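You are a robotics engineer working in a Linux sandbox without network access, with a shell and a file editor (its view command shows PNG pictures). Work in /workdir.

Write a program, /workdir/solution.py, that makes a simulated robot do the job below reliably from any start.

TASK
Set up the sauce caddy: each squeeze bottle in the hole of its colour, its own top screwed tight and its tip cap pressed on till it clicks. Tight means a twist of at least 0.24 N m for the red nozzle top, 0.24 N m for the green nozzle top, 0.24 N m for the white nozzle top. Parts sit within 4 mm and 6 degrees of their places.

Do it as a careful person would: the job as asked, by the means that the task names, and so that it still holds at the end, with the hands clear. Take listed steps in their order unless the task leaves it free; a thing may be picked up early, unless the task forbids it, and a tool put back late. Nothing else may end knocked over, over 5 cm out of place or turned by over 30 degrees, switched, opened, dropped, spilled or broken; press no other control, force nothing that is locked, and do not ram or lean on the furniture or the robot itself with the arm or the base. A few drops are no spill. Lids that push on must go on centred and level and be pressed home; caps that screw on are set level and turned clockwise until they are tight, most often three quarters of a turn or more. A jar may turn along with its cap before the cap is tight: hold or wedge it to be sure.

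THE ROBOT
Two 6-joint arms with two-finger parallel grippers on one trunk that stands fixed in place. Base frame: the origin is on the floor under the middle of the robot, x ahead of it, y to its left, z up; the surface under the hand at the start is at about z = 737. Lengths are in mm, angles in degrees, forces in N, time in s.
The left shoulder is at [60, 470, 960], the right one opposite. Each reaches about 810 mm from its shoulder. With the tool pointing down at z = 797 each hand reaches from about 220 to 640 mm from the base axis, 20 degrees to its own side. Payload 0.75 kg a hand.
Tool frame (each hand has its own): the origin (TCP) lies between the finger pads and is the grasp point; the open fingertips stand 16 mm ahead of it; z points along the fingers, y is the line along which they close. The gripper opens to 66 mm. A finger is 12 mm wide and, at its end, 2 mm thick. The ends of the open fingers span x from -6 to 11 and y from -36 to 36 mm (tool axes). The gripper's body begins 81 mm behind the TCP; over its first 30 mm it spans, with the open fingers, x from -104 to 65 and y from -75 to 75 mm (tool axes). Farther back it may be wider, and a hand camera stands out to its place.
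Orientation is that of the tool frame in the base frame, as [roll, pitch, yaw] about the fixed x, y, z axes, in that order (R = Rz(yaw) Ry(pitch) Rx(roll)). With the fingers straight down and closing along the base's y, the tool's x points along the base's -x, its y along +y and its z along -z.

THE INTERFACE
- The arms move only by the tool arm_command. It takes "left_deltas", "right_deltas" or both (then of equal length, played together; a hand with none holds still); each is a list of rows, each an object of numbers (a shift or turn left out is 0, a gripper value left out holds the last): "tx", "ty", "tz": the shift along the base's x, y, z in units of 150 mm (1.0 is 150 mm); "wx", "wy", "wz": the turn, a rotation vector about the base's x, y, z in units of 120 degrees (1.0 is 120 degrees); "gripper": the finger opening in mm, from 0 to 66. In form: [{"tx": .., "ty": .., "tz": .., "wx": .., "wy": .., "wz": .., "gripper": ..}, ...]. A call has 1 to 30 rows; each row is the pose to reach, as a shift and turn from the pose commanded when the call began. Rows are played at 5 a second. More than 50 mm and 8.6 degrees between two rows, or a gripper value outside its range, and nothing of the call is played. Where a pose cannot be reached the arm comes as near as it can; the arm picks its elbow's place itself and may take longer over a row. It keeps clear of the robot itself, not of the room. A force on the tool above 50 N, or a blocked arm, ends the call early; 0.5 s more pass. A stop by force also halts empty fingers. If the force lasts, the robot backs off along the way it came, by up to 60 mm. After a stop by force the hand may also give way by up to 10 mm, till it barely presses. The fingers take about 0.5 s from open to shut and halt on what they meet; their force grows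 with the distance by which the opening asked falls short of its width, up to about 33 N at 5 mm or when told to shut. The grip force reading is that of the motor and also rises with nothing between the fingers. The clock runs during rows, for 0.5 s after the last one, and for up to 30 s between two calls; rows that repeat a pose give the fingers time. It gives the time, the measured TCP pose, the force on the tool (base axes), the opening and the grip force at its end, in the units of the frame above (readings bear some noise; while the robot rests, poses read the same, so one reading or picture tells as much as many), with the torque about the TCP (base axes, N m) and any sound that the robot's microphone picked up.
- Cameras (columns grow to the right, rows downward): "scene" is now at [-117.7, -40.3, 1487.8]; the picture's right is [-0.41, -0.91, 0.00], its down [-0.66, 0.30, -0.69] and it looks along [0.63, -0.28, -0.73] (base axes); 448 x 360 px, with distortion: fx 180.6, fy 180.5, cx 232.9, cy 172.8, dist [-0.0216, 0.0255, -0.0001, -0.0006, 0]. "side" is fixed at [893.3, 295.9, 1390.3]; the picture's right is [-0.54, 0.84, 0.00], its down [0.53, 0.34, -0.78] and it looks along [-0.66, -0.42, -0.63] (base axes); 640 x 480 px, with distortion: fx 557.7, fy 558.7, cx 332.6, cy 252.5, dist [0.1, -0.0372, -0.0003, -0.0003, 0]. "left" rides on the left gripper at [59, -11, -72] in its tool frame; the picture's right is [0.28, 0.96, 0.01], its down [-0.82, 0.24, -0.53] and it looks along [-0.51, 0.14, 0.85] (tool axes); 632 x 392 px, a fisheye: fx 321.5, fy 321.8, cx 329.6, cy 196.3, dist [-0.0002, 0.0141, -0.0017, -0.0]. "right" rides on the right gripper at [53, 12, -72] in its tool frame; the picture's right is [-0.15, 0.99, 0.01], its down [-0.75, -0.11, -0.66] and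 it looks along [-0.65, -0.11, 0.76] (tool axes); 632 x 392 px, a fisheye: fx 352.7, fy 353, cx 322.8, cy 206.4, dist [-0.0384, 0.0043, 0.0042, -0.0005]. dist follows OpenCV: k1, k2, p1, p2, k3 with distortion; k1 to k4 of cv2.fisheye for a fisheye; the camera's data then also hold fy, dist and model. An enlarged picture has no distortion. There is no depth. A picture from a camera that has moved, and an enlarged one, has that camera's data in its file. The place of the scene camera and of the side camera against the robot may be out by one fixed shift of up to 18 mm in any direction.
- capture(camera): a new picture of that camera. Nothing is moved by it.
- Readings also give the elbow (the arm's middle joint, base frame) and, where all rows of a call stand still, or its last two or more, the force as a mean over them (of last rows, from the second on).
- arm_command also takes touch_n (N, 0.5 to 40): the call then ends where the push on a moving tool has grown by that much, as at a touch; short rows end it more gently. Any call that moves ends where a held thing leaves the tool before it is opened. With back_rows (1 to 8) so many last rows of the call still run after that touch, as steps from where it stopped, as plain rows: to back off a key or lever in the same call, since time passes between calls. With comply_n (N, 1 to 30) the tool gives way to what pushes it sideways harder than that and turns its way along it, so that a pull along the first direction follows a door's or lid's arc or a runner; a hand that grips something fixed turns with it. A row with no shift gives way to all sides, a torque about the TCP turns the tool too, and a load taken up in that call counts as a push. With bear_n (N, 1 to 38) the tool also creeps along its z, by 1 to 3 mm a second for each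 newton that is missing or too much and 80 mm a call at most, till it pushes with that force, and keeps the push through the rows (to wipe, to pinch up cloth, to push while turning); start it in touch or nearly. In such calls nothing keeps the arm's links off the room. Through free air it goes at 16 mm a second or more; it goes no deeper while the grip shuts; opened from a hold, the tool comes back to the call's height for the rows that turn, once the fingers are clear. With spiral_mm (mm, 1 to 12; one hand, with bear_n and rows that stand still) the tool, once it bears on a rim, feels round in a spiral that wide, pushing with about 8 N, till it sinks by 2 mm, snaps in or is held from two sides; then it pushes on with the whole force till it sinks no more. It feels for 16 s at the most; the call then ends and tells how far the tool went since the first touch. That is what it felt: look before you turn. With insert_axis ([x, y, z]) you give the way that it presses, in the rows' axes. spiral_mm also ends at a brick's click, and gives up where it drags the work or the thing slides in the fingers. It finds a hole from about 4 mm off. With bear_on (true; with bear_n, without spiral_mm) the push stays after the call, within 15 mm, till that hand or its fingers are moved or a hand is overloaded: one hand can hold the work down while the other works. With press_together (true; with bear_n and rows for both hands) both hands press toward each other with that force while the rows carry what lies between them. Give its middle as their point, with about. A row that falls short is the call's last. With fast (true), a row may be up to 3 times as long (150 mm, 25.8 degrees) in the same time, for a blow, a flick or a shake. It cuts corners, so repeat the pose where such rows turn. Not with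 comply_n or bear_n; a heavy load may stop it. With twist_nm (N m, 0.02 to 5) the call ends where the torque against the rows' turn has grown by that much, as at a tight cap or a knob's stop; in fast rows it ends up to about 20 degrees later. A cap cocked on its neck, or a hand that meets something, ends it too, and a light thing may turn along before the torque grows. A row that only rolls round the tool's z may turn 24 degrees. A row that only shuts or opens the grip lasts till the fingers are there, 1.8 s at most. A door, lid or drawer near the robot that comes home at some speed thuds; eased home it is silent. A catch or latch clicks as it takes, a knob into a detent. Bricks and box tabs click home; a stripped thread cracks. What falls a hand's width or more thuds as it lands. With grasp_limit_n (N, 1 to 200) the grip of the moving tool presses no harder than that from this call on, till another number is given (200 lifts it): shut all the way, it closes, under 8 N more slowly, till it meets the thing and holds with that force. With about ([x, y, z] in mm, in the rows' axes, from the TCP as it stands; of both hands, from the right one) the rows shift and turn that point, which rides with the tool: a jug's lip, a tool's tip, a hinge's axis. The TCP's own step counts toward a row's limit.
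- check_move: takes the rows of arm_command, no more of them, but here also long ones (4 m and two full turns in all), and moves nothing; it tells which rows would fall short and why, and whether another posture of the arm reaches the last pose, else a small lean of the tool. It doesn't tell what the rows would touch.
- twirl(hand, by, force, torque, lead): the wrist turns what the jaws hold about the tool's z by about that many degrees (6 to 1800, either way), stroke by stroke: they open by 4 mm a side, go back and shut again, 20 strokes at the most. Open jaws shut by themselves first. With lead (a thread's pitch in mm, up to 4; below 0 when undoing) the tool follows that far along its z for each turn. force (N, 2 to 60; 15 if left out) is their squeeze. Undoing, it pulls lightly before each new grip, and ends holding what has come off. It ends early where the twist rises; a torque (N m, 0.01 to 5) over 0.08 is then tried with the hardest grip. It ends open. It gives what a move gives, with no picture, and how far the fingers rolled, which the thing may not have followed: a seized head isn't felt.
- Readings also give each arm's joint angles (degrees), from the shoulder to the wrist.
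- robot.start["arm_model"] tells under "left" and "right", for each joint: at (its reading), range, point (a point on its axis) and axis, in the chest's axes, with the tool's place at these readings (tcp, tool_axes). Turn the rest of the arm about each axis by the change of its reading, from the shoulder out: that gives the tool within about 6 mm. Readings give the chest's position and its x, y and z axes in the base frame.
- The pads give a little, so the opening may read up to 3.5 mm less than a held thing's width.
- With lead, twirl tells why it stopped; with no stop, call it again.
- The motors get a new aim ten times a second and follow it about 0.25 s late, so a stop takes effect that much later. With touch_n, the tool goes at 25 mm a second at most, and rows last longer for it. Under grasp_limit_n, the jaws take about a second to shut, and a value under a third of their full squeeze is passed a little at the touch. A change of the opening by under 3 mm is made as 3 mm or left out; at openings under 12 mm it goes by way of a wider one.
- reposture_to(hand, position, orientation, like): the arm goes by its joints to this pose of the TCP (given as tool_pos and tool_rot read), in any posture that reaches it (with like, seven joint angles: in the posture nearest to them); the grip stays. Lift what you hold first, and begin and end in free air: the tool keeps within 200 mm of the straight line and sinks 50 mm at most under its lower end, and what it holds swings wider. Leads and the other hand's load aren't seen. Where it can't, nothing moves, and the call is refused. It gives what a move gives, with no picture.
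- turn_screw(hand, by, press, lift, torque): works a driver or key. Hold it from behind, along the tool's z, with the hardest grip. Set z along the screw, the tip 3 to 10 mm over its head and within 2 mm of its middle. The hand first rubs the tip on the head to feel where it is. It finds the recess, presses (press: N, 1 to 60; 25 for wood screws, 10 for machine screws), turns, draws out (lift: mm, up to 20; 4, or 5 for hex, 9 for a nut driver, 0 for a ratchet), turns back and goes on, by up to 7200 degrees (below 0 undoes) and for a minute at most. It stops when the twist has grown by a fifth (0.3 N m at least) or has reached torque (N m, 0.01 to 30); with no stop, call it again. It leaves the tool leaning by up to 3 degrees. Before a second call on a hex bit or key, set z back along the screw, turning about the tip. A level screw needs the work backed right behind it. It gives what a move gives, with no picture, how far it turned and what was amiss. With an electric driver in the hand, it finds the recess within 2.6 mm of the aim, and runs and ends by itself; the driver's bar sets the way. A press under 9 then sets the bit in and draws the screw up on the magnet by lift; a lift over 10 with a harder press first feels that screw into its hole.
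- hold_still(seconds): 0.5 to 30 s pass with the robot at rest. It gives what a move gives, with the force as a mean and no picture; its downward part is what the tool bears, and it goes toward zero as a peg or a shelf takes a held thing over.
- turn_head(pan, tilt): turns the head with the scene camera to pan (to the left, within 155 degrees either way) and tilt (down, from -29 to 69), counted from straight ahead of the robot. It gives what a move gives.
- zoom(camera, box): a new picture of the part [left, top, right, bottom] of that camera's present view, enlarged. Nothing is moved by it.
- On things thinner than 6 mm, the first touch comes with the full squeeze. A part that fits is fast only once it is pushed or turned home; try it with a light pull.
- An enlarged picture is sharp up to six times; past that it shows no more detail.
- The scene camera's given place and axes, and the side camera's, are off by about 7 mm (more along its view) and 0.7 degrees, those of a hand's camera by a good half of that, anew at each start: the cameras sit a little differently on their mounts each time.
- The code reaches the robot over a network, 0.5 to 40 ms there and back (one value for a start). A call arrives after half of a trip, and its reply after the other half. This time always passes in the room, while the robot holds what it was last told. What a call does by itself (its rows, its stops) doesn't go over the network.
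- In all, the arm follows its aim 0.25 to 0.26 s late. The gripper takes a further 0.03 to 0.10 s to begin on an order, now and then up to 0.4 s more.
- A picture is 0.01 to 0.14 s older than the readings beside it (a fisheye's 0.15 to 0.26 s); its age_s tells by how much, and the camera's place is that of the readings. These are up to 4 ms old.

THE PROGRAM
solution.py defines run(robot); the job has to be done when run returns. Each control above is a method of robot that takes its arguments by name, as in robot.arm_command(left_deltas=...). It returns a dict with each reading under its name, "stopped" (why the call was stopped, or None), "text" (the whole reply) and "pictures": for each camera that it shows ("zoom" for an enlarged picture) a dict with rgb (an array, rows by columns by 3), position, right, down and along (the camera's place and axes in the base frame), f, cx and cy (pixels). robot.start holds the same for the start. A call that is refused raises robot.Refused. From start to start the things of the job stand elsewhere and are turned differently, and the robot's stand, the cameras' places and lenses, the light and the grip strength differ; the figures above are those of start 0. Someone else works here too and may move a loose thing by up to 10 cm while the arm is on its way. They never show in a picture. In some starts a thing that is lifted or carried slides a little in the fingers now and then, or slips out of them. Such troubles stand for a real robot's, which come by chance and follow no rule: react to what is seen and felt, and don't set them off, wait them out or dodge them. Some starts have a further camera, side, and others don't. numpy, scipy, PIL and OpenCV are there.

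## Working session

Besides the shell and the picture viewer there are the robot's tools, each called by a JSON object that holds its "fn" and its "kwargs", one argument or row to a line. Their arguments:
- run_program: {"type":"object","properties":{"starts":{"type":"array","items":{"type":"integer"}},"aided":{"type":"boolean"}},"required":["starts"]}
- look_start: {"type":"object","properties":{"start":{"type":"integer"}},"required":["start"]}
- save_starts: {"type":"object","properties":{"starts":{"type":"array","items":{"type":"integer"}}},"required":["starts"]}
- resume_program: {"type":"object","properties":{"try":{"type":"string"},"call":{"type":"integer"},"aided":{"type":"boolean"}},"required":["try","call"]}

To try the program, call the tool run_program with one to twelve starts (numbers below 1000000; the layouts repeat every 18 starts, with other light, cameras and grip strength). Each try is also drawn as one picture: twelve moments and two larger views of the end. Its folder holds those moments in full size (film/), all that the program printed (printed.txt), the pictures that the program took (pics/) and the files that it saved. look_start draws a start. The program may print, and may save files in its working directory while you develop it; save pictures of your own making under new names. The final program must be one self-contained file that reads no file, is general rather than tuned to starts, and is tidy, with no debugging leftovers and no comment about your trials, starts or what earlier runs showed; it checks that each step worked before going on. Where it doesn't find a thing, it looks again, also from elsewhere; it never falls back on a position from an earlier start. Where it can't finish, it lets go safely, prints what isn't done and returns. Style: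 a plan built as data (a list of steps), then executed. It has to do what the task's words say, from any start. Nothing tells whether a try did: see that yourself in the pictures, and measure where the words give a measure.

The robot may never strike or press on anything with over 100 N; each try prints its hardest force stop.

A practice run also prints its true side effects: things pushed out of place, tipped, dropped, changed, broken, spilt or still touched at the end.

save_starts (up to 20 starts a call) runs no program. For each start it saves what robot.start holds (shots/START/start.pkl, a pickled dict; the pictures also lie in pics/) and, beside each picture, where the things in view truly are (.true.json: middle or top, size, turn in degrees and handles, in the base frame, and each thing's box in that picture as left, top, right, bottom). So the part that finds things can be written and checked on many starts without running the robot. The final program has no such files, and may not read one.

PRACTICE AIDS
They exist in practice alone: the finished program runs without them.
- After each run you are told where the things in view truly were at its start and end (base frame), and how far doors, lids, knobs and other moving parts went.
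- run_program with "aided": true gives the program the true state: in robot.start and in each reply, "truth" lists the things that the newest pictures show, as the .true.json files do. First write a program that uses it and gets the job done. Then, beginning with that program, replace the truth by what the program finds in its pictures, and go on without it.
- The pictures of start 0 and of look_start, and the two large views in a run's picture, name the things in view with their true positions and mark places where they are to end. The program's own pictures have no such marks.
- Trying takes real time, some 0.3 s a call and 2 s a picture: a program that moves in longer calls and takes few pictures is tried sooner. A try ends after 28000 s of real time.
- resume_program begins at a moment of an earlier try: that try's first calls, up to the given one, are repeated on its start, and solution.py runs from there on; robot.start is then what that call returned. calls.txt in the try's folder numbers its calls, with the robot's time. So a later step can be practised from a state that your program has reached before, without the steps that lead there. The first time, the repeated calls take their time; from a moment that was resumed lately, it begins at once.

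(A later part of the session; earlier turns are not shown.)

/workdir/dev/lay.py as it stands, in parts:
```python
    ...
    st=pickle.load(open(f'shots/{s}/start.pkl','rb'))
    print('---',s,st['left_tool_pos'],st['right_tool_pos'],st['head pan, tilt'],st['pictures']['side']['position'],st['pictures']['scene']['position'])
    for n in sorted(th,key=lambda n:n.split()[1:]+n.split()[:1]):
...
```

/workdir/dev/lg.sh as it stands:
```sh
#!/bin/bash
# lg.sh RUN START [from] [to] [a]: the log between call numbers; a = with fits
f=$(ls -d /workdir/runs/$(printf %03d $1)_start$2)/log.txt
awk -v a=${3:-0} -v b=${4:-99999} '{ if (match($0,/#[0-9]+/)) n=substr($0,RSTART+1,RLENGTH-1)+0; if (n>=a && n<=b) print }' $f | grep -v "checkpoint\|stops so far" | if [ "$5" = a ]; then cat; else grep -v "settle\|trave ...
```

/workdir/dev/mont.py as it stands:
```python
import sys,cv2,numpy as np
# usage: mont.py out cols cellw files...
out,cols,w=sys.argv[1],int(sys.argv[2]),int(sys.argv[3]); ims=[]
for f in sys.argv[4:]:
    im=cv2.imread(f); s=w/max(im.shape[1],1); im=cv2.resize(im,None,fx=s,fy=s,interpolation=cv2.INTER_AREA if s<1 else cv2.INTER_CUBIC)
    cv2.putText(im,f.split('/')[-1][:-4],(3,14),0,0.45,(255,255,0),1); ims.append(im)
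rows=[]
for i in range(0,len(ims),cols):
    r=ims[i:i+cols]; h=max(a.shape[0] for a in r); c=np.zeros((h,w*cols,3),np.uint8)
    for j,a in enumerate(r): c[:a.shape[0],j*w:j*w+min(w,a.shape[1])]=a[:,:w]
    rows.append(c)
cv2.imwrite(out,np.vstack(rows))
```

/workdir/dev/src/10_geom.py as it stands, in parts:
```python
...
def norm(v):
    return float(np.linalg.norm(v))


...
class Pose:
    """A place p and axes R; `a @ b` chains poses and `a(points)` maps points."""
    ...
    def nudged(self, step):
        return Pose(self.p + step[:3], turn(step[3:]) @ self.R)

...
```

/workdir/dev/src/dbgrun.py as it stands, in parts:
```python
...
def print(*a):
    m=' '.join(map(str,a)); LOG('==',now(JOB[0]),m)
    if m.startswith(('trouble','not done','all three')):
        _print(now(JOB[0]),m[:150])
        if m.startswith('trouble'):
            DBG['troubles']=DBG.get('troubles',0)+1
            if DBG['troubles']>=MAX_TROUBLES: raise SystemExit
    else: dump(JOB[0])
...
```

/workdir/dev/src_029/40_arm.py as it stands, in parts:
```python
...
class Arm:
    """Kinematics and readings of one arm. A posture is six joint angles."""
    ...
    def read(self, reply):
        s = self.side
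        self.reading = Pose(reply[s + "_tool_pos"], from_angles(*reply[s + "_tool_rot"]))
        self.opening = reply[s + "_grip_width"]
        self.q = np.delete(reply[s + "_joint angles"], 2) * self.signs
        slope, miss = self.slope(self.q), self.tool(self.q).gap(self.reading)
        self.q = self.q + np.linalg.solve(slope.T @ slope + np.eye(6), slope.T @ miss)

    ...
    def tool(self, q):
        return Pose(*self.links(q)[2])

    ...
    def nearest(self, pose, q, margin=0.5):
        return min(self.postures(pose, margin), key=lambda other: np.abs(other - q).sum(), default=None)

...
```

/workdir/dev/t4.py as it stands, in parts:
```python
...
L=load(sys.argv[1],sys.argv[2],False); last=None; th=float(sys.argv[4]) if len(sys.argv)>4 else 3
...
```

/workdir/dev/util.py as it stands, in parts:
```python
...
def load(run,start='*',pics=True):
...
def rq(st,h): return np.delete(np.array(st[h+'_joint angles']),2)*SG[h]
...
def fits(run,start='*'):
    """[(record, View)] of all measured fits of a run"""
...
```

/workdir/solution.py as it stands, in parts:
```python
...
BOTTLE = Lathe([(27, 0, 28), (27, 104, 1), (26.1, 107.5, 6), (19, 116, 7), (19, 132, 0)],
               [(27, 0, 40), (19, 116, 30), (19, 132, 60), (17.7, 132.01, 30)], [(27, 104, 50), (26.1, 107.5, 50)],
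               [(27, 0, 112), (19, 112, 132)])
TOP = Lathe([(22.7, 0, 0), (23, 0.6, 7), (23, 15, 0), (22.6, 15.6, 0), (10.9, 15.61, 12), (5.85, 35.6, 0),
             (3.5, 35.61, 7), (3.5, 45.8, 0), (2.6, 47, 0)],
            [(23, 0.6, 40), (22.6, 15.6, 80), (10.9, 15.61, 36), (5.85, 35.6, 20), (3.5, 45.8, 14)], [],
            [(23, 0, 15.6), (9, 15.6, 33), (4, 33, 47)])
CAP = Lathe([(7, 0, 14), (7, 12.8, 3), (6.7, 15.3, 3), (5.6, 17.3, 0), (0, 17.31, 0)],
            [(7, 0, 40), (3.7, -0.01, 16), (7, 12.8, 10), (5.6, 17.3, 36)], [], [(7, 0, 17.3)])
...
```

```bash
cd /workdir && cat dev/t3.py; python3 dev/t3.py 32 | awk '{n=split($0,a,"|"); s=a[n-2]; m=split(s,b," "); o=""; for(i=(m>6?m-5:1);i<=m;i++) o=o" "b[i]; print $1,$2,o,a[n-1]}' | cut -c1-150
```

```text
import sys,re; exec(open('/workdir/dev/util.py').read())
for d in sorted(glob.glob(f'/workdir/runs/{int(sys.argv[1]):03d}_start{sys.argv[2] if len(sys.argv)>2 else "*"}')):
    S=d.split('start')[-1]
    try: L=load(sys.argv[1],S,False)
    except Exception as e: print(S,e); continue
    off=len(open(d+'/calls.txt').readlines())-(len(L)-1)
    marks=re.findall(r'== #(\d+) t\d+ (.*)',open(d+'/log.txt').read())
    for (a,t),(b,_) in zip(marks,marks[1:]):
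        if not t.startswith('screw'): continue
        col=t.split()[2]; tot=0; out=[]; P0=None
        for i in range(int(a)+1-off,int(b)+1-off):
            n,kw,r=L[i]
            if n!='arm_command': continue
            h='left' if 'left_deltas' in kw else 'right'; o='left' if h=='right' else 'right'; s=r['state']; p=L[i-1][2]['state']
            P0=P0 or rpose(s,o)
            dq=rq(s,h)[5]-rq(p,h)[5]
            if s[h+'_grip_width']<50 and dq>1: tot+=dq; out.append('%d:%.2f'%(tot,s[h+'_torque'][2]))
            if s[h+'_grip_width']>55 and p[h+'_grip_width']<50:
                b_=[t for t in r.get('truth') or [] if t['name']==col+' squeeze bottle']
                out.append('| w%.1f tilt %s holder %s |'%(p[h+'_grip_width'],b_ and b_[0].get('tilt'),P0.gap(rpose(s,o)).round(0).astype(int)))
        print(S,col,' '.join(out).replace('0.','.').replace('  ',' '))
1 green  531:.23 533:.25 535:.27 537:.29 539:.36 541:.29  w43.7 tilt 2 holder [-1 -1 0 0 0 0] 
1 red  531:.25 533:.23 535:.27 537:.30 539:.31 540:.51  w43.4 tilt 1 holder [-4 -2 0 0 0 -1] 
1 white  536:.24 537:.26 539:.30 542:.25 543:.44 544:.57  w43.7 tilt 1 holder [-1 0 0 0 0 0] 
12 green  528:.22 530:.21 533:.27 535:.37 537:.32 539:.35  w44.2 tilt 2 holder [1 0 1 0 0 0] 
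12 red  547:.20 549:.28 551:.31 554:.31 555:.32 557:.42  w44.4 tilt 1 holder [-2 -1 0 0 0 0] 
12 white  534:.31 536:.34 538:.35 540:.32 542:.32 543:.58  w44.4 tilt 2 holder [-1 0 0 0 0 0] 
14 green  531:.30 533:.33 535:.29 537:.32 539:.32 540:.41  w44.3 tilt 0 holder [-1 -1 0 0 0 0] 
14 red  529:.31 530:.36 532:.32 534:.37 537:.29 539:.31  w43.6 tilt 1 holder [0 0 0 0 0 0] 
14 white  532:.26 534:.28 536:.30 538:.29 540:.29 542:.41  w43.6 tilt 2 holder [-3 -2 1 0 0 0] 
17 green  514:.11 526:.27 527:.29 529:.28 531:.33 533:.45  w44.2 tilt 2 holder [0 0 0 0 0 0] 
17 red  524:.31 526:.32 528:.32 530:.39 532:.41 533:.50  w44.4 tilt 1 holder [-2 -1 0 0 0 0] 
17 white  531:.29 533:.36 535:.34 537:.32 539:.36 540:.48  w44.2 tilt 2 holder [-2 -1 0 0 0 0] 
3 green  527:.12 531:.16 535:.19 539:.23 541:.20 543:.55  w43.9 tilt 1 holder [-2 -2 1 0 0 0] 
3 red  517:.09 528:.15 532:.16 537:.19 540:.19 542:.58  w43.6 tilt 3 holder [-1 -1 1 0 0 0] 
3 white  523:.10 535:.19 537:.29 540:.21 542:.21 544:.51  w43.9 tilt 1 holder [-2 -1 0 0 0 0] 
4 green  528:.23 530:.27 532:.27 534:.33 536:.35 538:.38  w44.0 tilt 0 holder [-2 -1 0 0 0 0] 
4 red  531:.33 533:.30 535:.36 537:.40 539:.39 541:.40  w43.6 tilt 1 holder [-2 -1 1 0 0 0] 
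4 white  533:.28 535:.27 537:.29 539:.30 541:.30 542:.47  w44.2 tilt 1 holder [-2 -1 0 0 0 0] 
6 green  531:.30 533:.31 535:.34 537:.34 539:.34 541:.38  w43.8 tilt 0 holder [0 0 0 0 0 0] 
6 red  533:.30 535:.29 537:.31 539:.37 541:.25 543:.40  w43.5 tilt 2 holder [-1 0 1 0 0 0] 
6 white  532:.21 535:.27 536:.26 539:.27 541:.29 543:.29  w44.2 tilt 2 holder [0 0 1 0 0 0] 
8 green  530:.28 532:.27 534:.30 536:.33 538:.30 540:.29  w44.4 tilt 1 holder [-1 0 0 0 0 0] 
8 red  533:.30 534:.36 537:.26 538:.35 541:.33 542:.54  w44.2 tilt 1 holder [-2 -1 0 0 0 0] 
8 white  533:.29 535:.28 537:.31 539:.30 541:.32 542:.58  w44.2 tilt 0 holder [-1 0 0 0 0 0] 
9 green  533:.27 535:.24 537:.27 539:.25 541:.28 542:.35  w43.7 tilt 1 holder [0 0 1 0 0 0] 
9 red  532:.24 534:.31 536:.30 538:.32 540:.33 542:.42  w43.7 tilt 2 holder [-2 -1 1 0 0 0] 
9 white  539:.28 541:.21 544:.29 546:.35 547:.42 549:.49  w43.7 tilt 2 holder [-3 -2 2 0 0 0] 
```

```bash
cd /workdir && python3 dev/mont.py dev/m.png 3 520 runs/032_start1/v206.jpg runs/032_start1/v207.jpg runs/032_start1/v209.jpg runs/032_start1/v224.jpg runs/032_start1/v226.jpg runs/032_start1/v231.jpg; dev/lg.sh 32 1 905 921 a; grep -n "^92[01] \|^919 " runs/032_start1/calls.txt | cut -c1-300
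```

```text
 v204 #905 left white bottle ok 0.81 n113 s0.7 moved [-0.3 1.3 -0.7 -0.8 -0.5 0.2] d94 0.4s
 err [-1.1 -1.9 1.4] tilt 0/0.7
 v205 #907 left white bottle ok 0.70 n244 s1.2 moved [-0.6 1.3 -0.3 -0.4 -0.5 -0.5] d133 0.5s
 err [-1.1 -1.7 2. ] tilt 0/0.3
 #907 t1438 take white bottle right c7 q[63. 20. 118. -66. 35. 107.] tilt 40
 #909 t1452 travel -> left [-9. -21. 97. -0. 103. 1.]
 #912 t1466 travel -> right [68. 10. 120. -56. 41. 99.]
 v206 #913 right white bottle ok 0.69 n299 s1.2 moved [1.2 -1.7 -0.4 0.3 -0.6 -5.1] d143 0.6s
 err [-0.1 -2.8 1.8] tilt 0/0.7
 settle right (1.0, 1.2, 1.5) [2.3 2.9 -2.5] -> [0.3 0.6 0.2 0.2 0.7 0. ] in 3 miss 0.9
 #919 t1474 take -> width 51.5
 v207 #921 right white bottle FAIL 0.43 n98 s-1.0 moved [-4.3 -1.5 1.7 -1.9 -3.6 -2.3] d83 0.5s
 err [4.4 -1. 28.7] tilt 0/0.9
919:919 1474.4 s arm_command
920:920 1476.5 s arm_command
921:921 1476.5 s capture
```

View /workdir/dev/m.png

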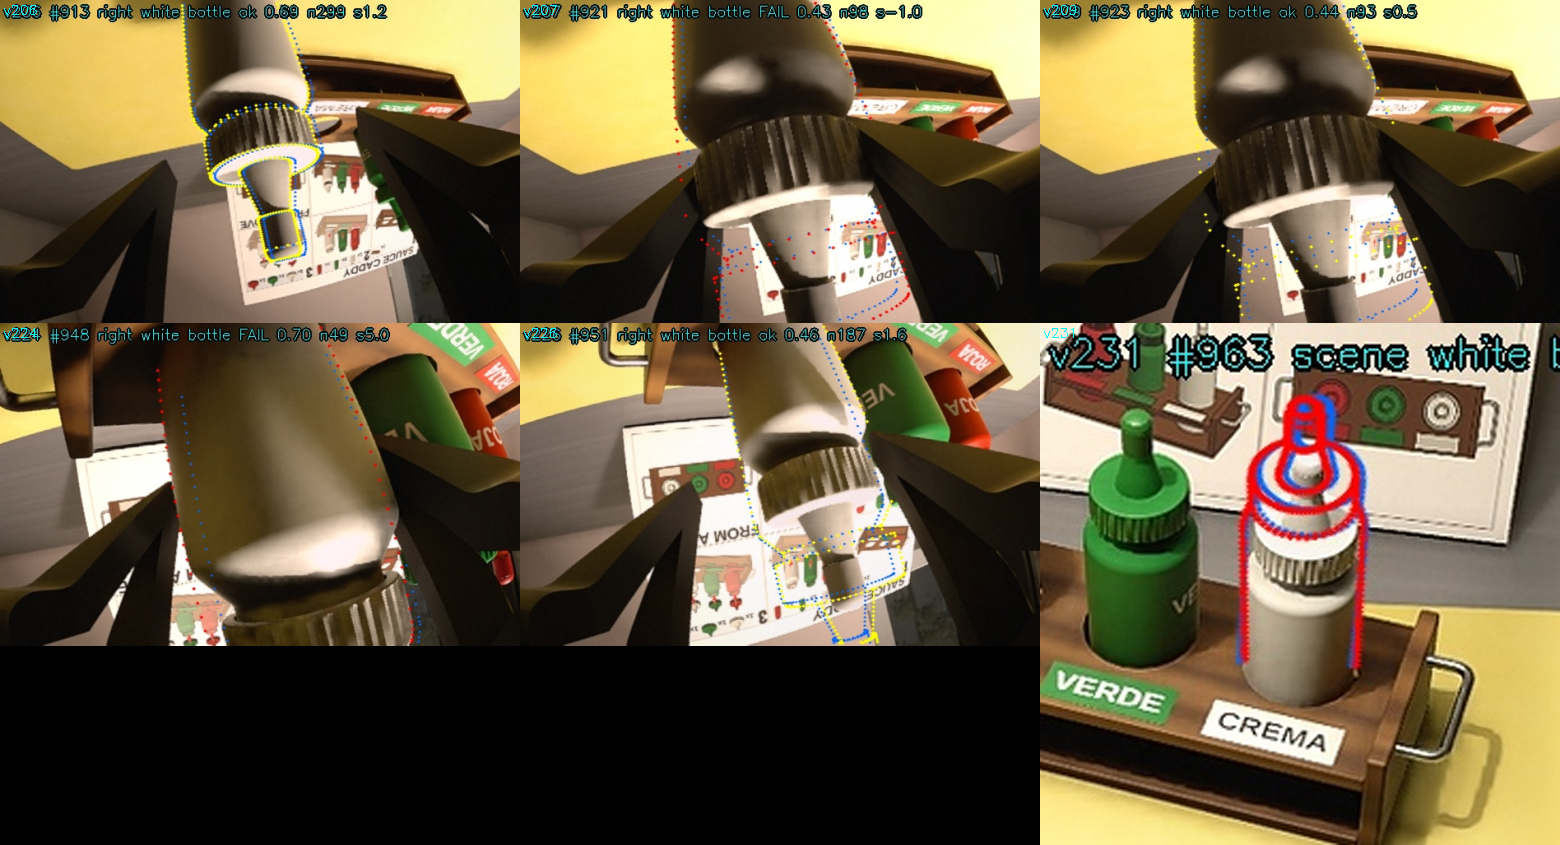

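```bash
cd /workdir && cat dev/t4.py; cat > dev/t5.py <<'E'
# t5.py RUN : things that truly jumped while no hand was at them
import sys,re; exec(open('/workdir/dev/util.py').read())
for d in sorted(glob.glob(f'/workdir/runs/{int(sys.argv[1]):03d}_start*')):
    S=d.split('start')[-1]
    try: L=load(sys.argv[1],S,False)
    except Exception as e: print(S,e); continue
    marks=[(int(a),t) for a,t in re.findall(r'== #(\d+) t\d+ (.*)',open(d+'/log.txt').read())]
    last={}
    for i,(n,kw,r) in enumerate(L):
        for t in r.get('truth') or []:
            if 'centre' not in t: continue
            c=np.array(t['centre']); k=t['name']
            if k in last and norm(c-last[k][1])>12:
                j,c0=last[k]
                near=min(norm(np.array(L[m][2]['state'][h+'_tool_pos'])-c0) for m in range(j,i+1) for h in('left','right'))
                if near>(75 if 'cap' in k or 'top' in k else 90) and abs(c[2]-c0[2])<12 and c0[2]<830:
                    print(S,k,'#%d..%d'%(j,i),(c-c0).round(),'near %.0f'%near,[t for a,t in marks if a<=i][-1:],[t for a,t in marks if a<=j][-1:])
            last[k]=i,c
    print(S,'troubles',[(a,t[9:50]) for a,t in marks if t.startswith('trouble')][:3])
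E
for r in 30 31 32; do ls -d runs/0${r}_* | wc -l; python3 dev/t5.py $r | cut -c1-220; done
```

```text
"""t4.py RUN START 'name part' [mm]: when a thing truly moved"""
import sys; exec(open('/workdir/dev/util.py').read())
L=load(sys.argv[1],sys.argv[2],False); last=None; th=float(sys.argv[4]) if len(sys.argv)>4 else 3
d=glob.glob(f'/workdir/runs/{int(sys.argv[1]):03d}_start{sys.argv[2]}')[0]; off=len(open(d+'/calls.txt').readlines())-(len(L)-1); j=0
for i,(n,kw,r) in enumerate(L):
    for t in r.get('truth') or []:
        if sys.argv[3] in t['name'] and 'centre' in t:
            if last is None or norm(np.subtract(t['centre'],last))>th: print('#%d-%d'%(j+off,i+off),n,[k for k in kw if 'deltas' in k],t['centre'],t['yaw'],t.get('tilt')); last=t['centre']
            j=i
1
5 [Errno 2] No such file or directory: '/workdir/runs/030_start5/log.pkl'
1
5 [Errno 2] No such file or directory: '/workdir/runs/031_start5/log.pkl'
10
1 troubles [(127, 'the green top is not where it should be'), (952, "the white bottle doesn't stand in its hol"), (967, 'the white bottle is not where it should b')]
12 troubles [(595, 'the red bottle has moved')]
14 troubles []
16 red nozzle top #49..50 [-44. -80.   0.] near 114 ['stand the green bottle at a work place'] ['stand the green bottle at a work place']
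16 troubles [(124, 'the green top is not where it should be'), (138, 'the green top is not where it should be'), (188, 'the green top is not where it should be')]
17 troubles [(77, 'the green bottle has moved')]
3 troubles [(550, 'the red cap is not where it should be')]
4 troubles []
6 wooden sauce caddy #101..102 [-27.  71.   0.] near 159 ['set the green top on'] ['set the green top on']
6 wooden sauce caddy #955..956 [28.  9.  0.] near 161 ['put the white bottle into its hole'] ['put the white bottle into its hole']
6 red squeeze bottle #955..956 [26.  9.  0.] near 127 ['put the white bottle into its hole'] ['put the white bottle into its hole']
6 green squeeze bottle #955..956 [45. 25.  4.] near 95 ['put the white bottle into its hole'] ['put the white bottle into its hole']
6 wooden sauce caddy #1043..1044 [ 0. 34.  0.] near 172 ['put the white bottle into its hole'] ['put the white bottle into its hole']
6 red squeeze bottle #1043..1044 [ 0. 35.  0.] near 137 ['put the white bottle into its hole'] ['put the white bottle into its hole']
6 green squeeze bottle #1043..1044 [ 2. 43.  0.] near 100 ['put the white bottle into its hole'] ['put the white bottle into its hole']
6 wooden sauce caddy #1046..1047 [-22.   1.   0.] near 187 ['put the white bottle into its hole'] ['put the white bottle into its hole']
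6 red squeeze bottle #1046..1047 [-22.  -1.   0.] near 159 ['put the white bottle into its hole'] ['put the white bottle into its hole']
6 green squeeze bottle #1046..1047 [ 3. 57. -1.] near 113 ['put the white bottle into its hole'] ['put the white bottle into its hole']
6 green nozzle top #1048..1049 [-2. 84.  1.] near 224 ['put the white bottle into its hole'] ['put the white bottle into its hole']
6 wooden sauce caddy #1062..1063 [-16.   1.   9.] near 201 ['put the white bottle into its hole'] ['put the white bottle into its hole']
6 red squeeze bottle #1062..1063 [-23.  -2.  10.] near 175 ['put the white bottle into its hole'] ['put the white bottle into its hole']
6 wooden sauce caddy #1069..1070 [-2. 24. -9.] near 210 ['trouble: the white bottle has slipped'] ['trouble: the white bottle has slipped']
6 wooden sauce caddy #1070..1071 [ 0. 17.  0.] near 235 ['trouble: the white bottle has slipped'] ['trouble: the white bottle has slipped']
6 red squeeze bottle #1070..1071 [ 0. 17.  0.] near 223 ['trouble: the white bottle has slipped'] ['trouble: the white bottle has slipped']
6 white squeeze bottle #1078..1079 [11.  7.  0.] near 135 ['trouble: the white bottle is not where it should be'] ['trouble: the white bottle has slipped']
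6 white nozzle top #1078..1079 [11.  7.  0.] near 122 ['trouble: the white bottle is not where it should be'] ['trouble: the white bottle has slipped']
6 white tip cap #1078..1079 [11.  7.  0.] near 127 ['trouble: the white bottle is not where it should be'] ['trouble: the white bottle has slipped']
6 troubles [(922, "the white bottle doesn't go into its hole"), (961, 'the caddy is not where it should be'), (1006, 'the caddy is not in sight')]
8 troubles [(328, 'neither hand can get at the red cap')]
9 troubles [(240, "the right arm can't reach that far")]
```

```bash
cd /workdir && cat > dev/t6.py <<'E'
import sys; exec(open('/workdir/dev/util.py').read())
for S,name in ((1,'green nozzle'),(12,'red squeeze'),(16,'red nozzle'),(17,'green squeeze'),(3,'red tip'),(6,'caddy')):
    L=load(32,S,False); last=None
    for i,(n,kw,r) in enumerate(L):
        t=[t for t in r.get('truth') or [] if name in t['name'] and 'centre' in t]
        if t:
            c=np.array(t[0]['centre'])
            if last is not None and norm(c-last[1])>12 and abs(c[2]-last[1][2])<3:
                j,c0,y0=last
                w=[L[j][2]['state'][h+'_grip_width'] for h in('left','right')]
                ds=[[ (np.array(L[m][2]['state'][h+'_tool_pos'])-c0).round() for m in (j,i)] for h in('left','right')]
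                if min(norm(d[0]) for d in ds)>60: print(S,name,j,i,(c-c0).round(),'yaw',y0,t[0]['yaw'],ds); break
            last=i,c,t[0]['yaw']
E
python3 dev/t6.py | sed 's/array//g'; dev/lg.sh 32 8 300 360; dev/lg.sh 32 9 222 262
```

```text
1 green nozzle 124 125 [-6. 51.  0.] yaw -130.0 -137.0 [[([-207.,  276.,   51.]), ([-207.,  276.,   51.])], [([-259.,  -75.,  355.]), ([ 2., -1., 56.])]]
12 red squeeze 591 592 [-23. -23.   0.] yaw 46.0 77.0 [[([42., 54., 27.]), ([-15.,  34.,  46.])], [([ -47., -341.,  326.]), ([ -47., -341.,  326.])]]
16 red nozzle 49 50 [-44. -80.   0.] yaw -157.0 -156.0 [[([-233.,  648.,  358.]), ([-233.,  648.,  358.])], [([ 26., -85.,  72.]), ([-214.,  107.,   79.])]]
3 red tip 547 548 [-66.  42.   0.] yaw 13.0 153.0 [[([-231.,  328.,   69.]), ([-231.,  328.,   69.])], [([-62., 194., 115.]), ([ 2., -2., 48.])]]
6 caddy 101 102 [-27.  71.   0.] yaw -70.0 -70.0 [[([-148.,  -61.,   37.]), ([-148.,  -61.,   37.])], [([-189., -474.,  344.]), ([ -50., -144.,   43.])]]
 #302 t512 take -> width 52.4
 #304 t514 check_hold -> green bottle slid 1.7 mid [21.7 -0.3 23.7] ax [-0.66 0. -0.75] w52.4
 #306 t519 check_hold -> green bottle slid 0.2 mid [21.9 -0.4 23.7] ax [-0.66 0. -0.75] w52.4
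 #310 t523 check_hold -> green bottle slid 0.3 mid [21.7 -0.3 23.7] ax [-0.66 0. -0.75] w52.4
 #313 t528 check_hold -> green bottle slid 0.7 mid [21.7 -0.4 23.6] ax [-0.66 0.01 -0.75] w52.4
 v086 #314 left caddy FAIL 0.37 n16 s-1.0 moved [1.6 -1.3 0.4 0.3 -0.3 0.1] d139 0.3s
 #317 t536 trace short by [0.5 0.4 0.2 0.2 -0.1 -0.2] F [-0.8, 2.0, 2.8] hole [0.8 -0.6 -18.2] lean 0.1
 #318 t536 check_hold -> green bottle slid 0.3 mid [22. -0.4 23.7] ax [-0.66 0. -0.75] w52.4
 #319 t538 let_go green bottle at [1.7 11.9 7.9] lean 0.5 q[-40. 38. 82. -31. 20. 42.]
== #324 t542 prepare the red top and cap
 #328 t556 inspect -> red cap [527. -137. 758.] ax [0.81 0.58 0.01]
 #328 t556 shift red cap
== #328 t556 trouble: neither hand can get at the red cap
== #339 t568 stand the red bottle at a work place
 #339 t568 shift white top
 #342 t605 inspect -> white top [292. 86. 772.] ax [0. 0. 1.]
 #342 t605 take white top right c44 q[61. 57. 56. 20. 58. 112.] tilt 20
 #351 t629 take -> width 44.2
 #353 t630 check_hold -> white top slid 1.0 mid [8. 0.1 -5.5] ax [0.34 0.01 -0.94] w44.2
 v103 #355 right white top FAIL 0.59 n166 s-1.0 moved [-0. -0.1 -0.2 0.1 0. -3.8] d78 0.4s
 #356 t638 check_hold -> white top slid 0.2 mid [7.9 0.1 -5.3] ax [0.34 0.01 -0.94] w44.2
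 #359 t643 let_go white top at [-0.3 -305.3 0.6] lean 0.4 q[13. 33. 105. 28. 49. 63.]
 #222 t385 check_hold -> green cap slid 0.3 mid [2.1 0.1 8.8] ax [1. -0. -0.] w13.3
 #224 t387 check_hold -> green cap slid 0.1 mid [2.1 0.1 8.8] ax [1. -0.01 -0. ] w13.3
 v057 #225 right green top FAIL 0.65 n26 s5.3 moved [1.1 -7.6 -0.6 4.8 1.1 -13.2] d101 0.5s
 #234 t399 trace short by [-0.3 -1.8 -8.7 -0.9 1.1 0.2] F [-4.3, -6.2, 13.9] 
 #235 t399 check_hold -> green cap slid 0.1 mid [2.1 0.1 8.8] ax [1. -0. -0.] w13.3
 #235 t399 sits_on -> False green cap [-0.4 2.1 45. ] lean 1.9 (<44.0)
 #237 t401 check_hold -> green cap slid 0.1 mid [2.1 0.1 8.9] ax [1. -0. -0.] w13.3
 v061 #238 right green top FAIL 0.74 n31 s5.9 moved [1.6 -5.5 -0.5 5.2 3.6 -20.1] d102 0.5s
== #240 t404 trouble: the right arm can't reach that far
 #241 t404 check_hold -> green cap slid 0.0 mid [2.1 0.1 8.8] ax [1. -0. -0.] w13.3
 #247 t426 let_go green cap at [-74.8 -272.3 7.1] lean 89.9 q[31. 26. 118. 2. 36. -76.]
 #255 t436 check_hold -> green bottle slid 20.3 mid [18. -0.3 3. ] ax [-1. 0.02 0.03] w51.5
 #255 t436 let_go green bottle at [-59.5 -132. 2.5] lean 10.4 q[-56. 58. 74. 37. -41. -28.]
 v067 #257 left green bottle FAIL 0.49 n81 s5.9 moved [-2.1 10.5 1.5 -4.6 7.4 -1.7] d79 0.5s
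```

```bash
cd /workdir && dev/lg.sh 32 9 205 258 a | grep -v "^ err"; python3 dev/t4.py 32 9 'green squeeze' 1.5 | head -14; python3 dev/mont.py dev/m.png 3 480 runs/032_start9/v056.jpg runs/032_start9/v057.jpg runs/032_start9/v058.jpg runs/032_start9/v060.jpg runs/032_start9/v061.jpg runs/032_start9/v062.jpg
```

```text
 #205 t350 sits_on -> True green top [0.1 -0.2 119.9] lean 0.4 (<123.0)
== #205 t350 set the green cap on
 #205 t350 take green cap right c45 q[37. 23. 122. -0. 34. 141.] tilt 0
 #208 t361 travel -> right [37. 17. 122. -0. 41. 141.]
 v053 #209 right green cap ok 0.70 n104 s1.0 moved [1.7 -0.2 -0.2 -0.1 -0. 0.2] d115 0.2s
 settle right (1.0, 1.2, 1.5) [-1.5 0.9 -2.1] -> [-0.9 -0.4 0.8 0. -0.4 -0.2] in 4 miss 1.2
 #216 t372 take -> width 13.3
 v054 #218 right green cap ok 0.66 n63 s0.7 moved [1.1 -0.4 0.7 -0.1 0. 0.3] d81 0.3s
 #218 t374 check_hold -> green cap slid 1.7 mid [2. 0.1 8.9] ax [1. -0.01 -0. ] w13.3
 #219 arm_command None ['right hand out of reach, approached as far as the arm can: row 24 (row 24: joint 6 at its end (1 is at the shoulder); short by 7.0 mm and 3.0 deg
 #221 t385 travel -> right [63. 20. 136. 45. -72. 162.]
 v055 #222 right green cap ok 0.72 n63 s0.1 moved [-0.1 -0.1 0.1 0.1 -0.1 -2. ] d81 0.3s
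 #222 t385 check_hold -> green cap slid 0.3 mid [2.1 0.1 8.8] ax [1. -0. -0.] w13.3
 v056 #224 right green cap ok 0.70 n63 s0.0 moved [-0. -0. 0. -0.1 -0.1 -1.9] d81 0.3s
 #224 t387 check_hold -> green cap slid 0.1 mid [2.1 0.1 8.8] ax [1. -0.01 -0. ] w13.3
 v057 #225 right green top FAIL 0.65 n26 s5.3 moved [1.1 -7.6 -0.6 4.8 1.1 -13.2] d101 0.5s
 v058 #226 right green top ok 0.66 n26 s1.7 moved [0.9 -7.7 -0.3 4.6 0.9 -13.1] d101 0.5s
 settle right (0.5, 1.5, 1.5) [2.9 -8.2 1.1] -> [-0.2 0.1 -0. 0.1 0.2 3. ] in 7 miss 1.2
 #234 t399 trace short by [-0.3 -1.8 -8.7 -0.9 1.1 0.2] F [-4.3, -6.2, 13.9] 
 v059 #235 right green cap ok 0.71 n63 s0.0 moved [0. 0. -0. 0.1 0. 0. ] d81 0.3s
 #235 t399 check_hold -> green cap slid 0.1 mid [2.1 0.1 8.8] ax [1. -0. -0.] w13.3
 #235 t399 sits_on -> False green cap [-0.4 2.1 45. ] lean 1.9 (<44.0)
 v060 #237 right green cap ok 0.72 n60 s0.0 moved [0. 0. -0. -0.1 0.1 -1.9] d81 0.3s
 #237 t401 check_hold -> green cap slid 0.1 mid [2.1 0.1 8.9] ax [1. -0. -0.] w13.3
 v061 #238 right green top FAIL 0.74 n31 s5.9 moved [1.6 -5.5 -0.5 5.2 3.6 -20.1] d102 0.5s
 v062 #239 right green top ok 0.75 n32 s1.5 moved [2. -5.5 0.5 3.9 4.7 -7.4] d101 0.5s
 settle right (0.5, 1.5, 1.5) [5.5 -6.7 1.1] -> [0.1 0. -0.6 0.2 0.8 1.7] in 1 miss 1.0
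== #240 t404 trouble: the right arm can't reach that far
 v063 #241 right green cap ok 0.71 n62 s0.0 moved [-0. -0. 0. -0. -0. 0.] d81 0.3s
 #241 t404 check_hold -> green cap slid 0.0 mid [2.1 0.1 8.8] ax [1. -0. -0.] w13.3
 #245 t423 travel -> right [32. 21. 118. 0. 40. -78.]
 settle right (4, 2, 1.5) [-1. 0.6 -1.6] -> [-1. 0.6 -1.6 0. 0. 0.2] in 0 miss 0.8
 #247 t426 let_go green cap at [-74.8 -272.3 7.1] lean 89.9 q[31. 26. 118. 2. 36. -76.]
 v064 #249 right green cap ok 0.63 n104 s0.0 moved [-0. 0.1 -0.1 0. -0. 0. ] d80 0.3s
 v065 #251 right green cap ok 0.66 n104 s0.3 moved [-0.4 0.1 0.3 -0.3 1.4 -0.1] d114 0.3s
 #254 t436 travel -> right [9. -21. 97. 0. 103. -1.]
 v066 #255 left green bottle ok 0.78 n88 s2.6 moved [-1.6 5.5 -0.5 5.2 3.5 -12.3] d88 0.6s
 #255 t436 check_hold -> green bottle slid 20.3 mid [18. -0.3 3. ] ax [-1. 0.02 0.03] w51.5
 #255 t436 let_go green bottle at [-59.5 -132. 2.5] lean 10.4 q[-56. 58. 74. 37. -41. -28.]
 v067 #257 left green bottle FAIL 0.49 n81 s5.9 moved [-2.1 10.5 1.5 -4.6 7.4 -1.7] d79 0.5s
#0-0 start [] [576.0, 328.0, 811.0] -51.0 0
#56-57 arm_command ['left_deltas'] [574.0, 329.0, 835.0] -52.0 0
#58-59 arm_command ['left_deltas'] [385.0, -148.0, 835.0] -103.0 1
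#60-61 arm_command ['left_deltas'] [385.0, -149.0, 815.0] -103.0 0
#61-62 arm_command ['left_deltas'] [386.0, -148.0, 811.0] -103.0 0
#168-169 arm_command ['right_deltas'] [387.0, -147.0, 812.0] -102.0 1
#220-221 reposture_to [] [390.0, -145.0, 813.0] -101.0 5
#226-227 arm_command ['right_deltas'] [388.0, -145.0, 813.0] -101.0 8
#255-256 arm_command ['left_deltas'] [383.0, -133.0, 811.0] -100.0 1
#256-257 capture [] [385.0, -134.0, 811.0] -100.0 1
#279-280 arm_command ['left_deltas'] [383.0, -134.0, 811.0] -100.0 0
#319-320 arm_command ['right_deltas'] [381.0, -135.0, 811.0] -100.0 0
#350-351 arm_command ['left_deltas'] [382.0, -133.0, 811.0] -100.0 0
#351-352 arm_command ['left_deltas'] [382.0, -133.0, 837.0] -100.0 0
```

View /workdir/dev/m.png

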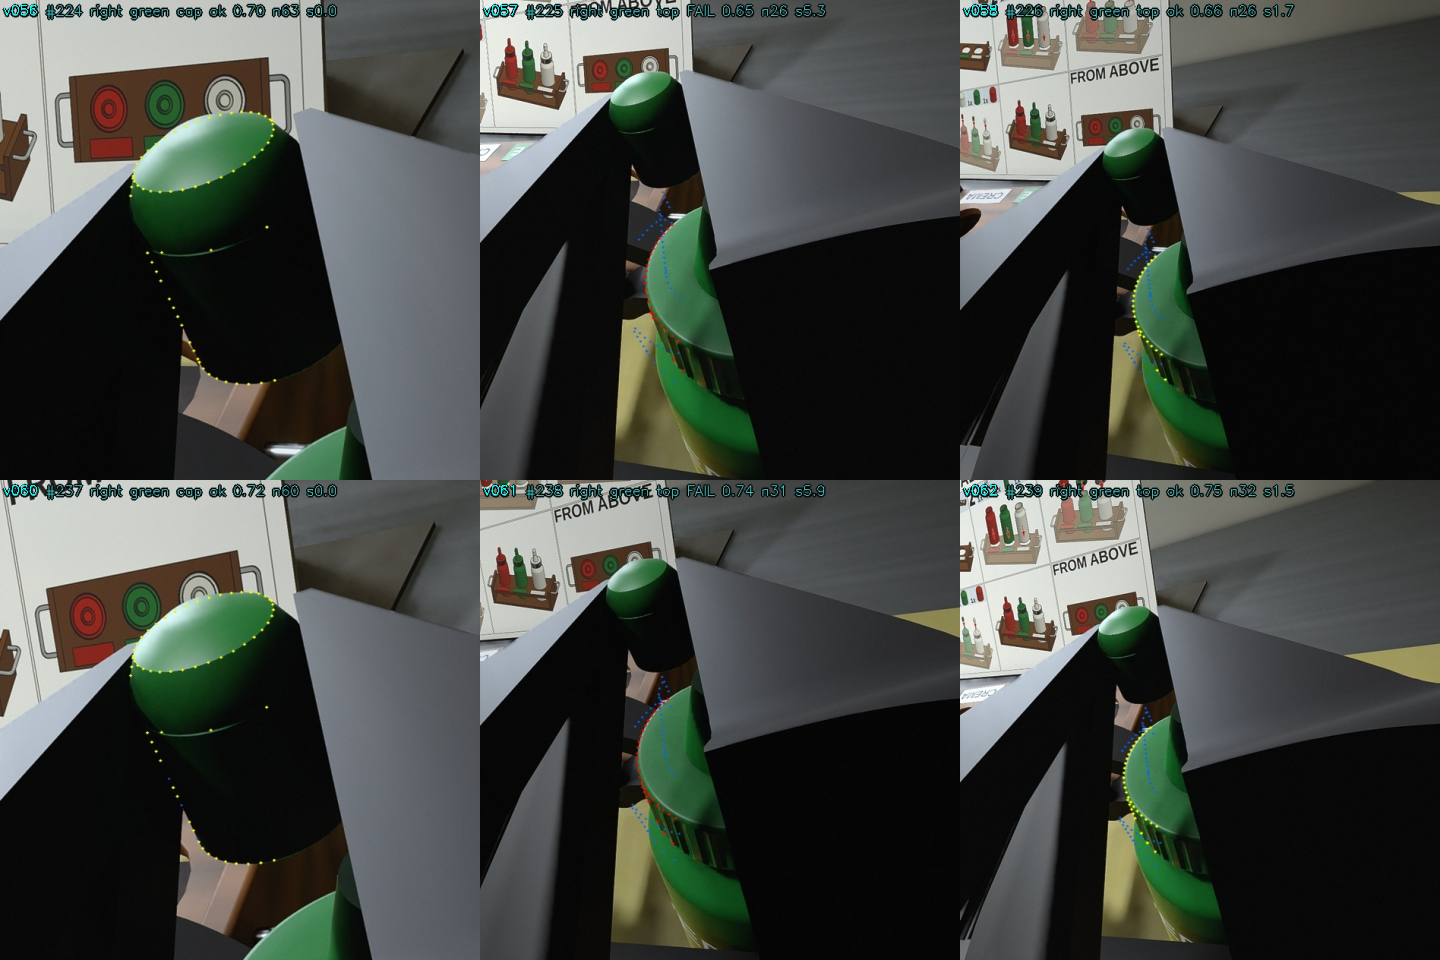

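```bash
cd /workdir && grep -h "#219 arm_command" runs/032_start9/log.txt | cut -c1-700; grep -c reposture runs/032_start*/calls.txt; grep -h "out of reach" runs/032_start*/log.txt | cut -c1-200; cat > /tmp/a.py <<'E'
exec(open('/workdir/dev/util.py').read())
L=load(32,9,False)
for i in (218,219,220,221): print(i,L[i][0],rq(L[i][2]['state'],'right'),L[i][2]['state']['right_tool_pos'],len(L[i][1].get('right_deltas',[])))
import pickle
st=pickle.load(open('/workdir/shots/9/start.pkl','rb')); a=Arm('right',st)
q=rq(L[218][2]['state'],'right'); P=a.tool(q)
for i in (219,220):
  for k,r in enumerate(L[i][1]['right_deltas']):
    s=np.array([r[c] for c in('tx','ty','tz','wx','wy','wz')])*np.repeat([150,120],3); Q=P.nudged(s); q2=a.nearest(Q,q,-10); q=q2 if q2 is not None else q; print(k+1,q.round(),Q.p.round())
  P=Q
E
python3 /tmp/a.py
```

```text
  #219 arm_command None ['right hand out of reach, approached as far as the arm can: row 24 (row 24: joint 6 at its end (1 is at the shoulder); short by 7.0 mm and 3.0 degrees)']
runs/032_start1/calls.txt:0
runs/032_start12/calls.txt:1
runs/032_start14/calls.txt:0
runs/032_start16/calls.txt:0
runs/032_start17/calls.txt:0
runs/032_start3/calls.txt:0
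runs/032_start4/calls.txt:0
runs/032_start6/calls.txt:0
runs/032_start8/calls.txt:1
runs/032_start9/calls.txt:1
  #590 arm_command None ["left hand out of reach, approached as far as the arm can: row 17 (row 17: the arm can't take that pose from this posture; short by 12.0 mm and 2.0 degrees)"]
  #669 arm_command None ["left hand out of reach, approached as far as the arm can: row 28 (row 28: the arm can't take that pose from this posture; short by 11.0 mm and 7.0 degrees)"]
  #219 arm_command None ['right hand out of reach, approached as far as the arm can: row 24 (row 24: joint 6 at its end (1 is at the shoulder); short by 7.0 mm and 3.0 degrees)']
218 zoom [ 35.3  19.6 121.6   1.7  38.7 142.2] [339.5, -267.8, 789.3] 0
219 arm_command [ 54.   -4.6 130.7  12.3  -8.2 175.6] [331.2, -106.5, 993.2] 30
220 arm_command [ 61.1  14.1 135.5  52.9 -47.8 143.7] [369.9, -153.1, 906.8] 14
221 reposture_to [ 62.   20.1 135.6  47.  -72.1 163.9] [382.6, -159.1, 945.5] 0
1 [ 35.  17. 122.   2.  41. 142.] [ 338. -268.  804.]
2 [ 35.  14. 122.   2.  44. 142.] [ 336. -270.  819.]
3 [ 35.  12. 122.   2.  46. 142.] [ 333. -272.  833.]
4 [ 35.   9. 122.   2.  49. 142.] [ 329. -274.  848.]
5 [ 35.   7. 122.   2.  51. 142.] [ 325. -277.  862.]
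6 [ 35.   4. 122.   2.  53. 142.] [ 321. -280.  876.]
7 [ 35.   2. 122.   2.  56. 142.] [ 316. -283.  890.]
8 [ 35.  -1. 123.   2.  58. 142.] [ 310. -287.  903.]
9 [ 35.  -3. 123.   2.  61. 142.] [ 304. -291.  917.]
10 [ 35.  -6. 123.   2.  63. 142.] [ 298. -295.  929.]
11 [ 37.  -4. 124.   2.  58. 146.] [ 303. -283.  915.]
12 [ 38.  -4. 125.   2.  52. 149.] [ 311. -269.  914.]
13 [ 39.  -4. 125.   2.  47. 152.] [ 318. -255.  914.]
14 [ 40.  -4. 126.   2.  42. 155.] [ 324. -240.  915.]
15 [ 42.  -4. 127.   2.  37. 158.] [ 329. -225.  918.]
16 [ 43.  -5. 127.   2.  31. 161.] [ 333. -211.  922.]
17 [ 44.  -5. 128.   3.  26. 164.] [ 336. -196.  928.]
18 [ 45.  -5. 129.   4.  21. 166.] [ 338. -182.  934.]
19 [ 47.  -5. 129.   5.  15. 167.] [ 339. -168.  942.]
20 [ 48.  -5. 130.   9.  10. 167.] [ 338. -154.  950.]
21 [ 49.  -5. 131.  22.   5. 157.] [ 336. -141.  959.]
22 [ 50.  -5. 132. 119.   2.  63.] [ 333. -129.  970.]
23 [ 52.  -5. 132. 162.   7.  23.] [ 330. -117.  981.]
24 [ 53.  -5. 133. 169.  12.  19.] [ 325. -107.  992.]
25 [ 54.  -5. 134. 172.  18.  20.] [ 319.  -98. 1004.]
26 [ 55.  -5. 134. 179.  21.  15.] [ 320.  -96. 1013.]
27 [  56.   -5.  135. -174.   25.   11.] [ 322.  -96. 1021.]
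28 [  57.   -5.  136. -168.   29.    7.] [ 325.  -99. 1029.]
29 [  58.   -5.  136. -162.   33.    3.] [ 329. -104. 1035.]
30 [  59.   -5.  137. -155.   36.   -1.] [ 334. -111. 1040.]
1 [  60.   -5.  137. -149.   40.   -5.] [ 338. -121. 1043.]
2 [  61.   -5.  138. -143.   44.   -9.] [ 343. -132. 1045.]
3 [  62.   -5.  139. -137.   47.  -12.] [ 347. -145. 1045.]
4 [  62.   -3.  139. -136.   50.  -13.] [ 352. -146. 1033.]
5 [  62.   -0.  139. -136.   53.  -13.] [ 356. -147. 1022.]
6 [  62.    2.  139. -136.   55.  -13.] [ 359. -148. 1011.]
7 [  62.    5.  138. -136.   58.  -13.] [ 363. -149.  999.]
8 [  62.    8.  138. -136.   60.  -13.] [ 365. -151.  988.]
9 [  62.   10.  138. -135.   63.  -13.] [ 368. -153.  977.]
10 [  62.   13.  138. -135.   65.  -13.] [ 370. -155.  966.]
11 [  62.   15.  138. -135.   68.  -13.] [ 371. -157.  955.]
12 [  62.   18.  138. -135.   70.  -13.] [ 372. -160.  945.]
13 [  62.   21.  138. -135.   73.  -13.] [ 373. -163.  934.]
14 [  62.   21.  138. -135.   73.  -13.] [ 373. -163.  934.]
```

```bash
cd /workdir && cp -r dev/src dev/src_032 && cat > dev/t7.py <<'E'
# t7.py RUN: score statistics of true / false fits
import sys,re,collections; exec(open('/workdir/dev/util.py').read())
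T=collections.defaultdict(list)
NM={'bottle':'%s squeeze bottle','top':'%s nozzle top','cap':'%s tip cap'}; SH={'bottle':BOTTLE,'top':TOP,'cap':CAP}
for d in sorted(glob.glob(f'/workdir/runs/{int(sys.argv[1]):03d}_start*')):
    S=d.split('start')[-1]; L=load(sys.argv[1],S,False); F=[]
    with open(d+'/fits.pkl','rb') as f:
        while True:
            try: F.append(pickle.load(f))
            except EOFError: break
    info={int(k):(cam,int(n)) for k,cam,n in re.findall(r'v(\d+) #\d+ (\w+) .* n(\d+) s',open(d+'/log.txt').read())}
    tr={}; TR=[]
    for n,kw,r in L: tr=dict(tr,**{t['name']:t for t in r.get('truth') or []}); TR.append(tr)
    for r in F:
        if r['name']=='Fingers': continue
        kind=r['name'].split()[-1]; t=TR[r['n']].get('wooden sauce caddy' if kind=='caddy' else NM[kind]%r['colour'])
        if not t or 'centre' not in t: continue
        e=norm(Pose(*r['fit'])([0,0,33] if kind=='caddy' else SH[kind].middle)-t['centre']); cam,n=info[r['k']]
        if n>=35: T['scene' if cam=='scene' else 'hand',kind,r['colour']=='white',e<(22 if cam=='scene' else 13)].append(r['score'])
for k in sorted(T): print(k,len(T[k]),np.percentile(T[k],[0,2,10,50,90,98,100]).round(2))
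E
python3 dev/t7.py 32
```

```text
('hand', 'bottle', False, False) 10 [0.22 0.31 0.66 0.74 0.8  0.82 0.82]
('hand', 'bottle', False, True) 383 [0.49 0.68 0.73 0.79 0.87 0.89 0.91]
('hand', 'bottle', True, False) 37 [0.17 0.21 0.24 0.44 0.53 0.71 0.74]
('hand', 'bottle', True, True) 231 [0.47 0.55 0.64 0.72 0.82 0.85 0.87]
('hand', 'caddy', False, False) 31 [0.31 0.34 0.46 0.79 0.86 0.86 0.87]
('hand', 'caddy', False, True) 106 [0.57 0.62 0.75 0.82 0.86 0.87 0.88]
('hand', 'cap', False, False) 2 [0.06 0.07 0.07 0.12 0.16 0.17 0.17]
('hand', 'cap', False, True) 225 [0.56 0.58 0.63 0.71 0.82 0.87 0.9 ]
('hand', 'cap', True, True) 108 [0.53 0.54 0.6  0.69 0.79 0.82 0.84]
('hand', 'top', False, False) 12 [0.22 0.22 0.23 0.36 0.4  0.42 0.43]
('hand', 'top', False, True) 402 [0.55 0.6  0.66 0.75 0.82 0.85 0.89]
('hand', 'top', True, True) 191 [0.29 0.59 0.64 0.71 0.78 0.82 0.86]
('scene', 'bottle', False, False) 23 [0.14 0.16 0.19 0.71 0.78 0.79 0.79]
('scene', 'bottle', False, True) 79 [0.6  0.65 0.7  0.75 0.82 0.83 0.83]
('scene', 'bottle', True, False) 5 [0.33 0.34 0.34 0.37 0.37 0.37 0.37]
('scene', 'bottle', True, True) 47 [0.56 0.57 0.6  0.63 0.69 0.7  0.71]
('scene', 'caddy', False, False) 6 [0.27 0.28 0.31 0.68 0.83 0.83 0.83]
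('scene', 'caddy', False, True) 42 [0.72 0.76 0.78 0.82 0.84 0.85 0.86]
('scene', 'cap', False, True) 58 [0.54 0.55 0.58 0.7  0.78 0.8  0.81]
('scene', 'cap', True, False) 7 [0.55 0.55 0.55 0.56 0.57 0.58 0.58]
('scene', 'cap', True, True) 24 [0.47 0.47 0.48 0.57 0.66 0.67 0.67]
('scene', 'top', False, False) 8 [0.08 0.08 0.09 0.39 0.42 0.42 0.42]
('scene', 'top', False, True) 44 [0.68 0.68 0.69 0.76 0.8  0.8  0.81]
('scene', 'top', True, False) 1 [0.68 0.68 0.68 0.68 0.68 0.68 0.68]
('scene', 'top', True, True) 30 [0.45 0.5  0.61 0.66 0.71 0.72 0.72]
```

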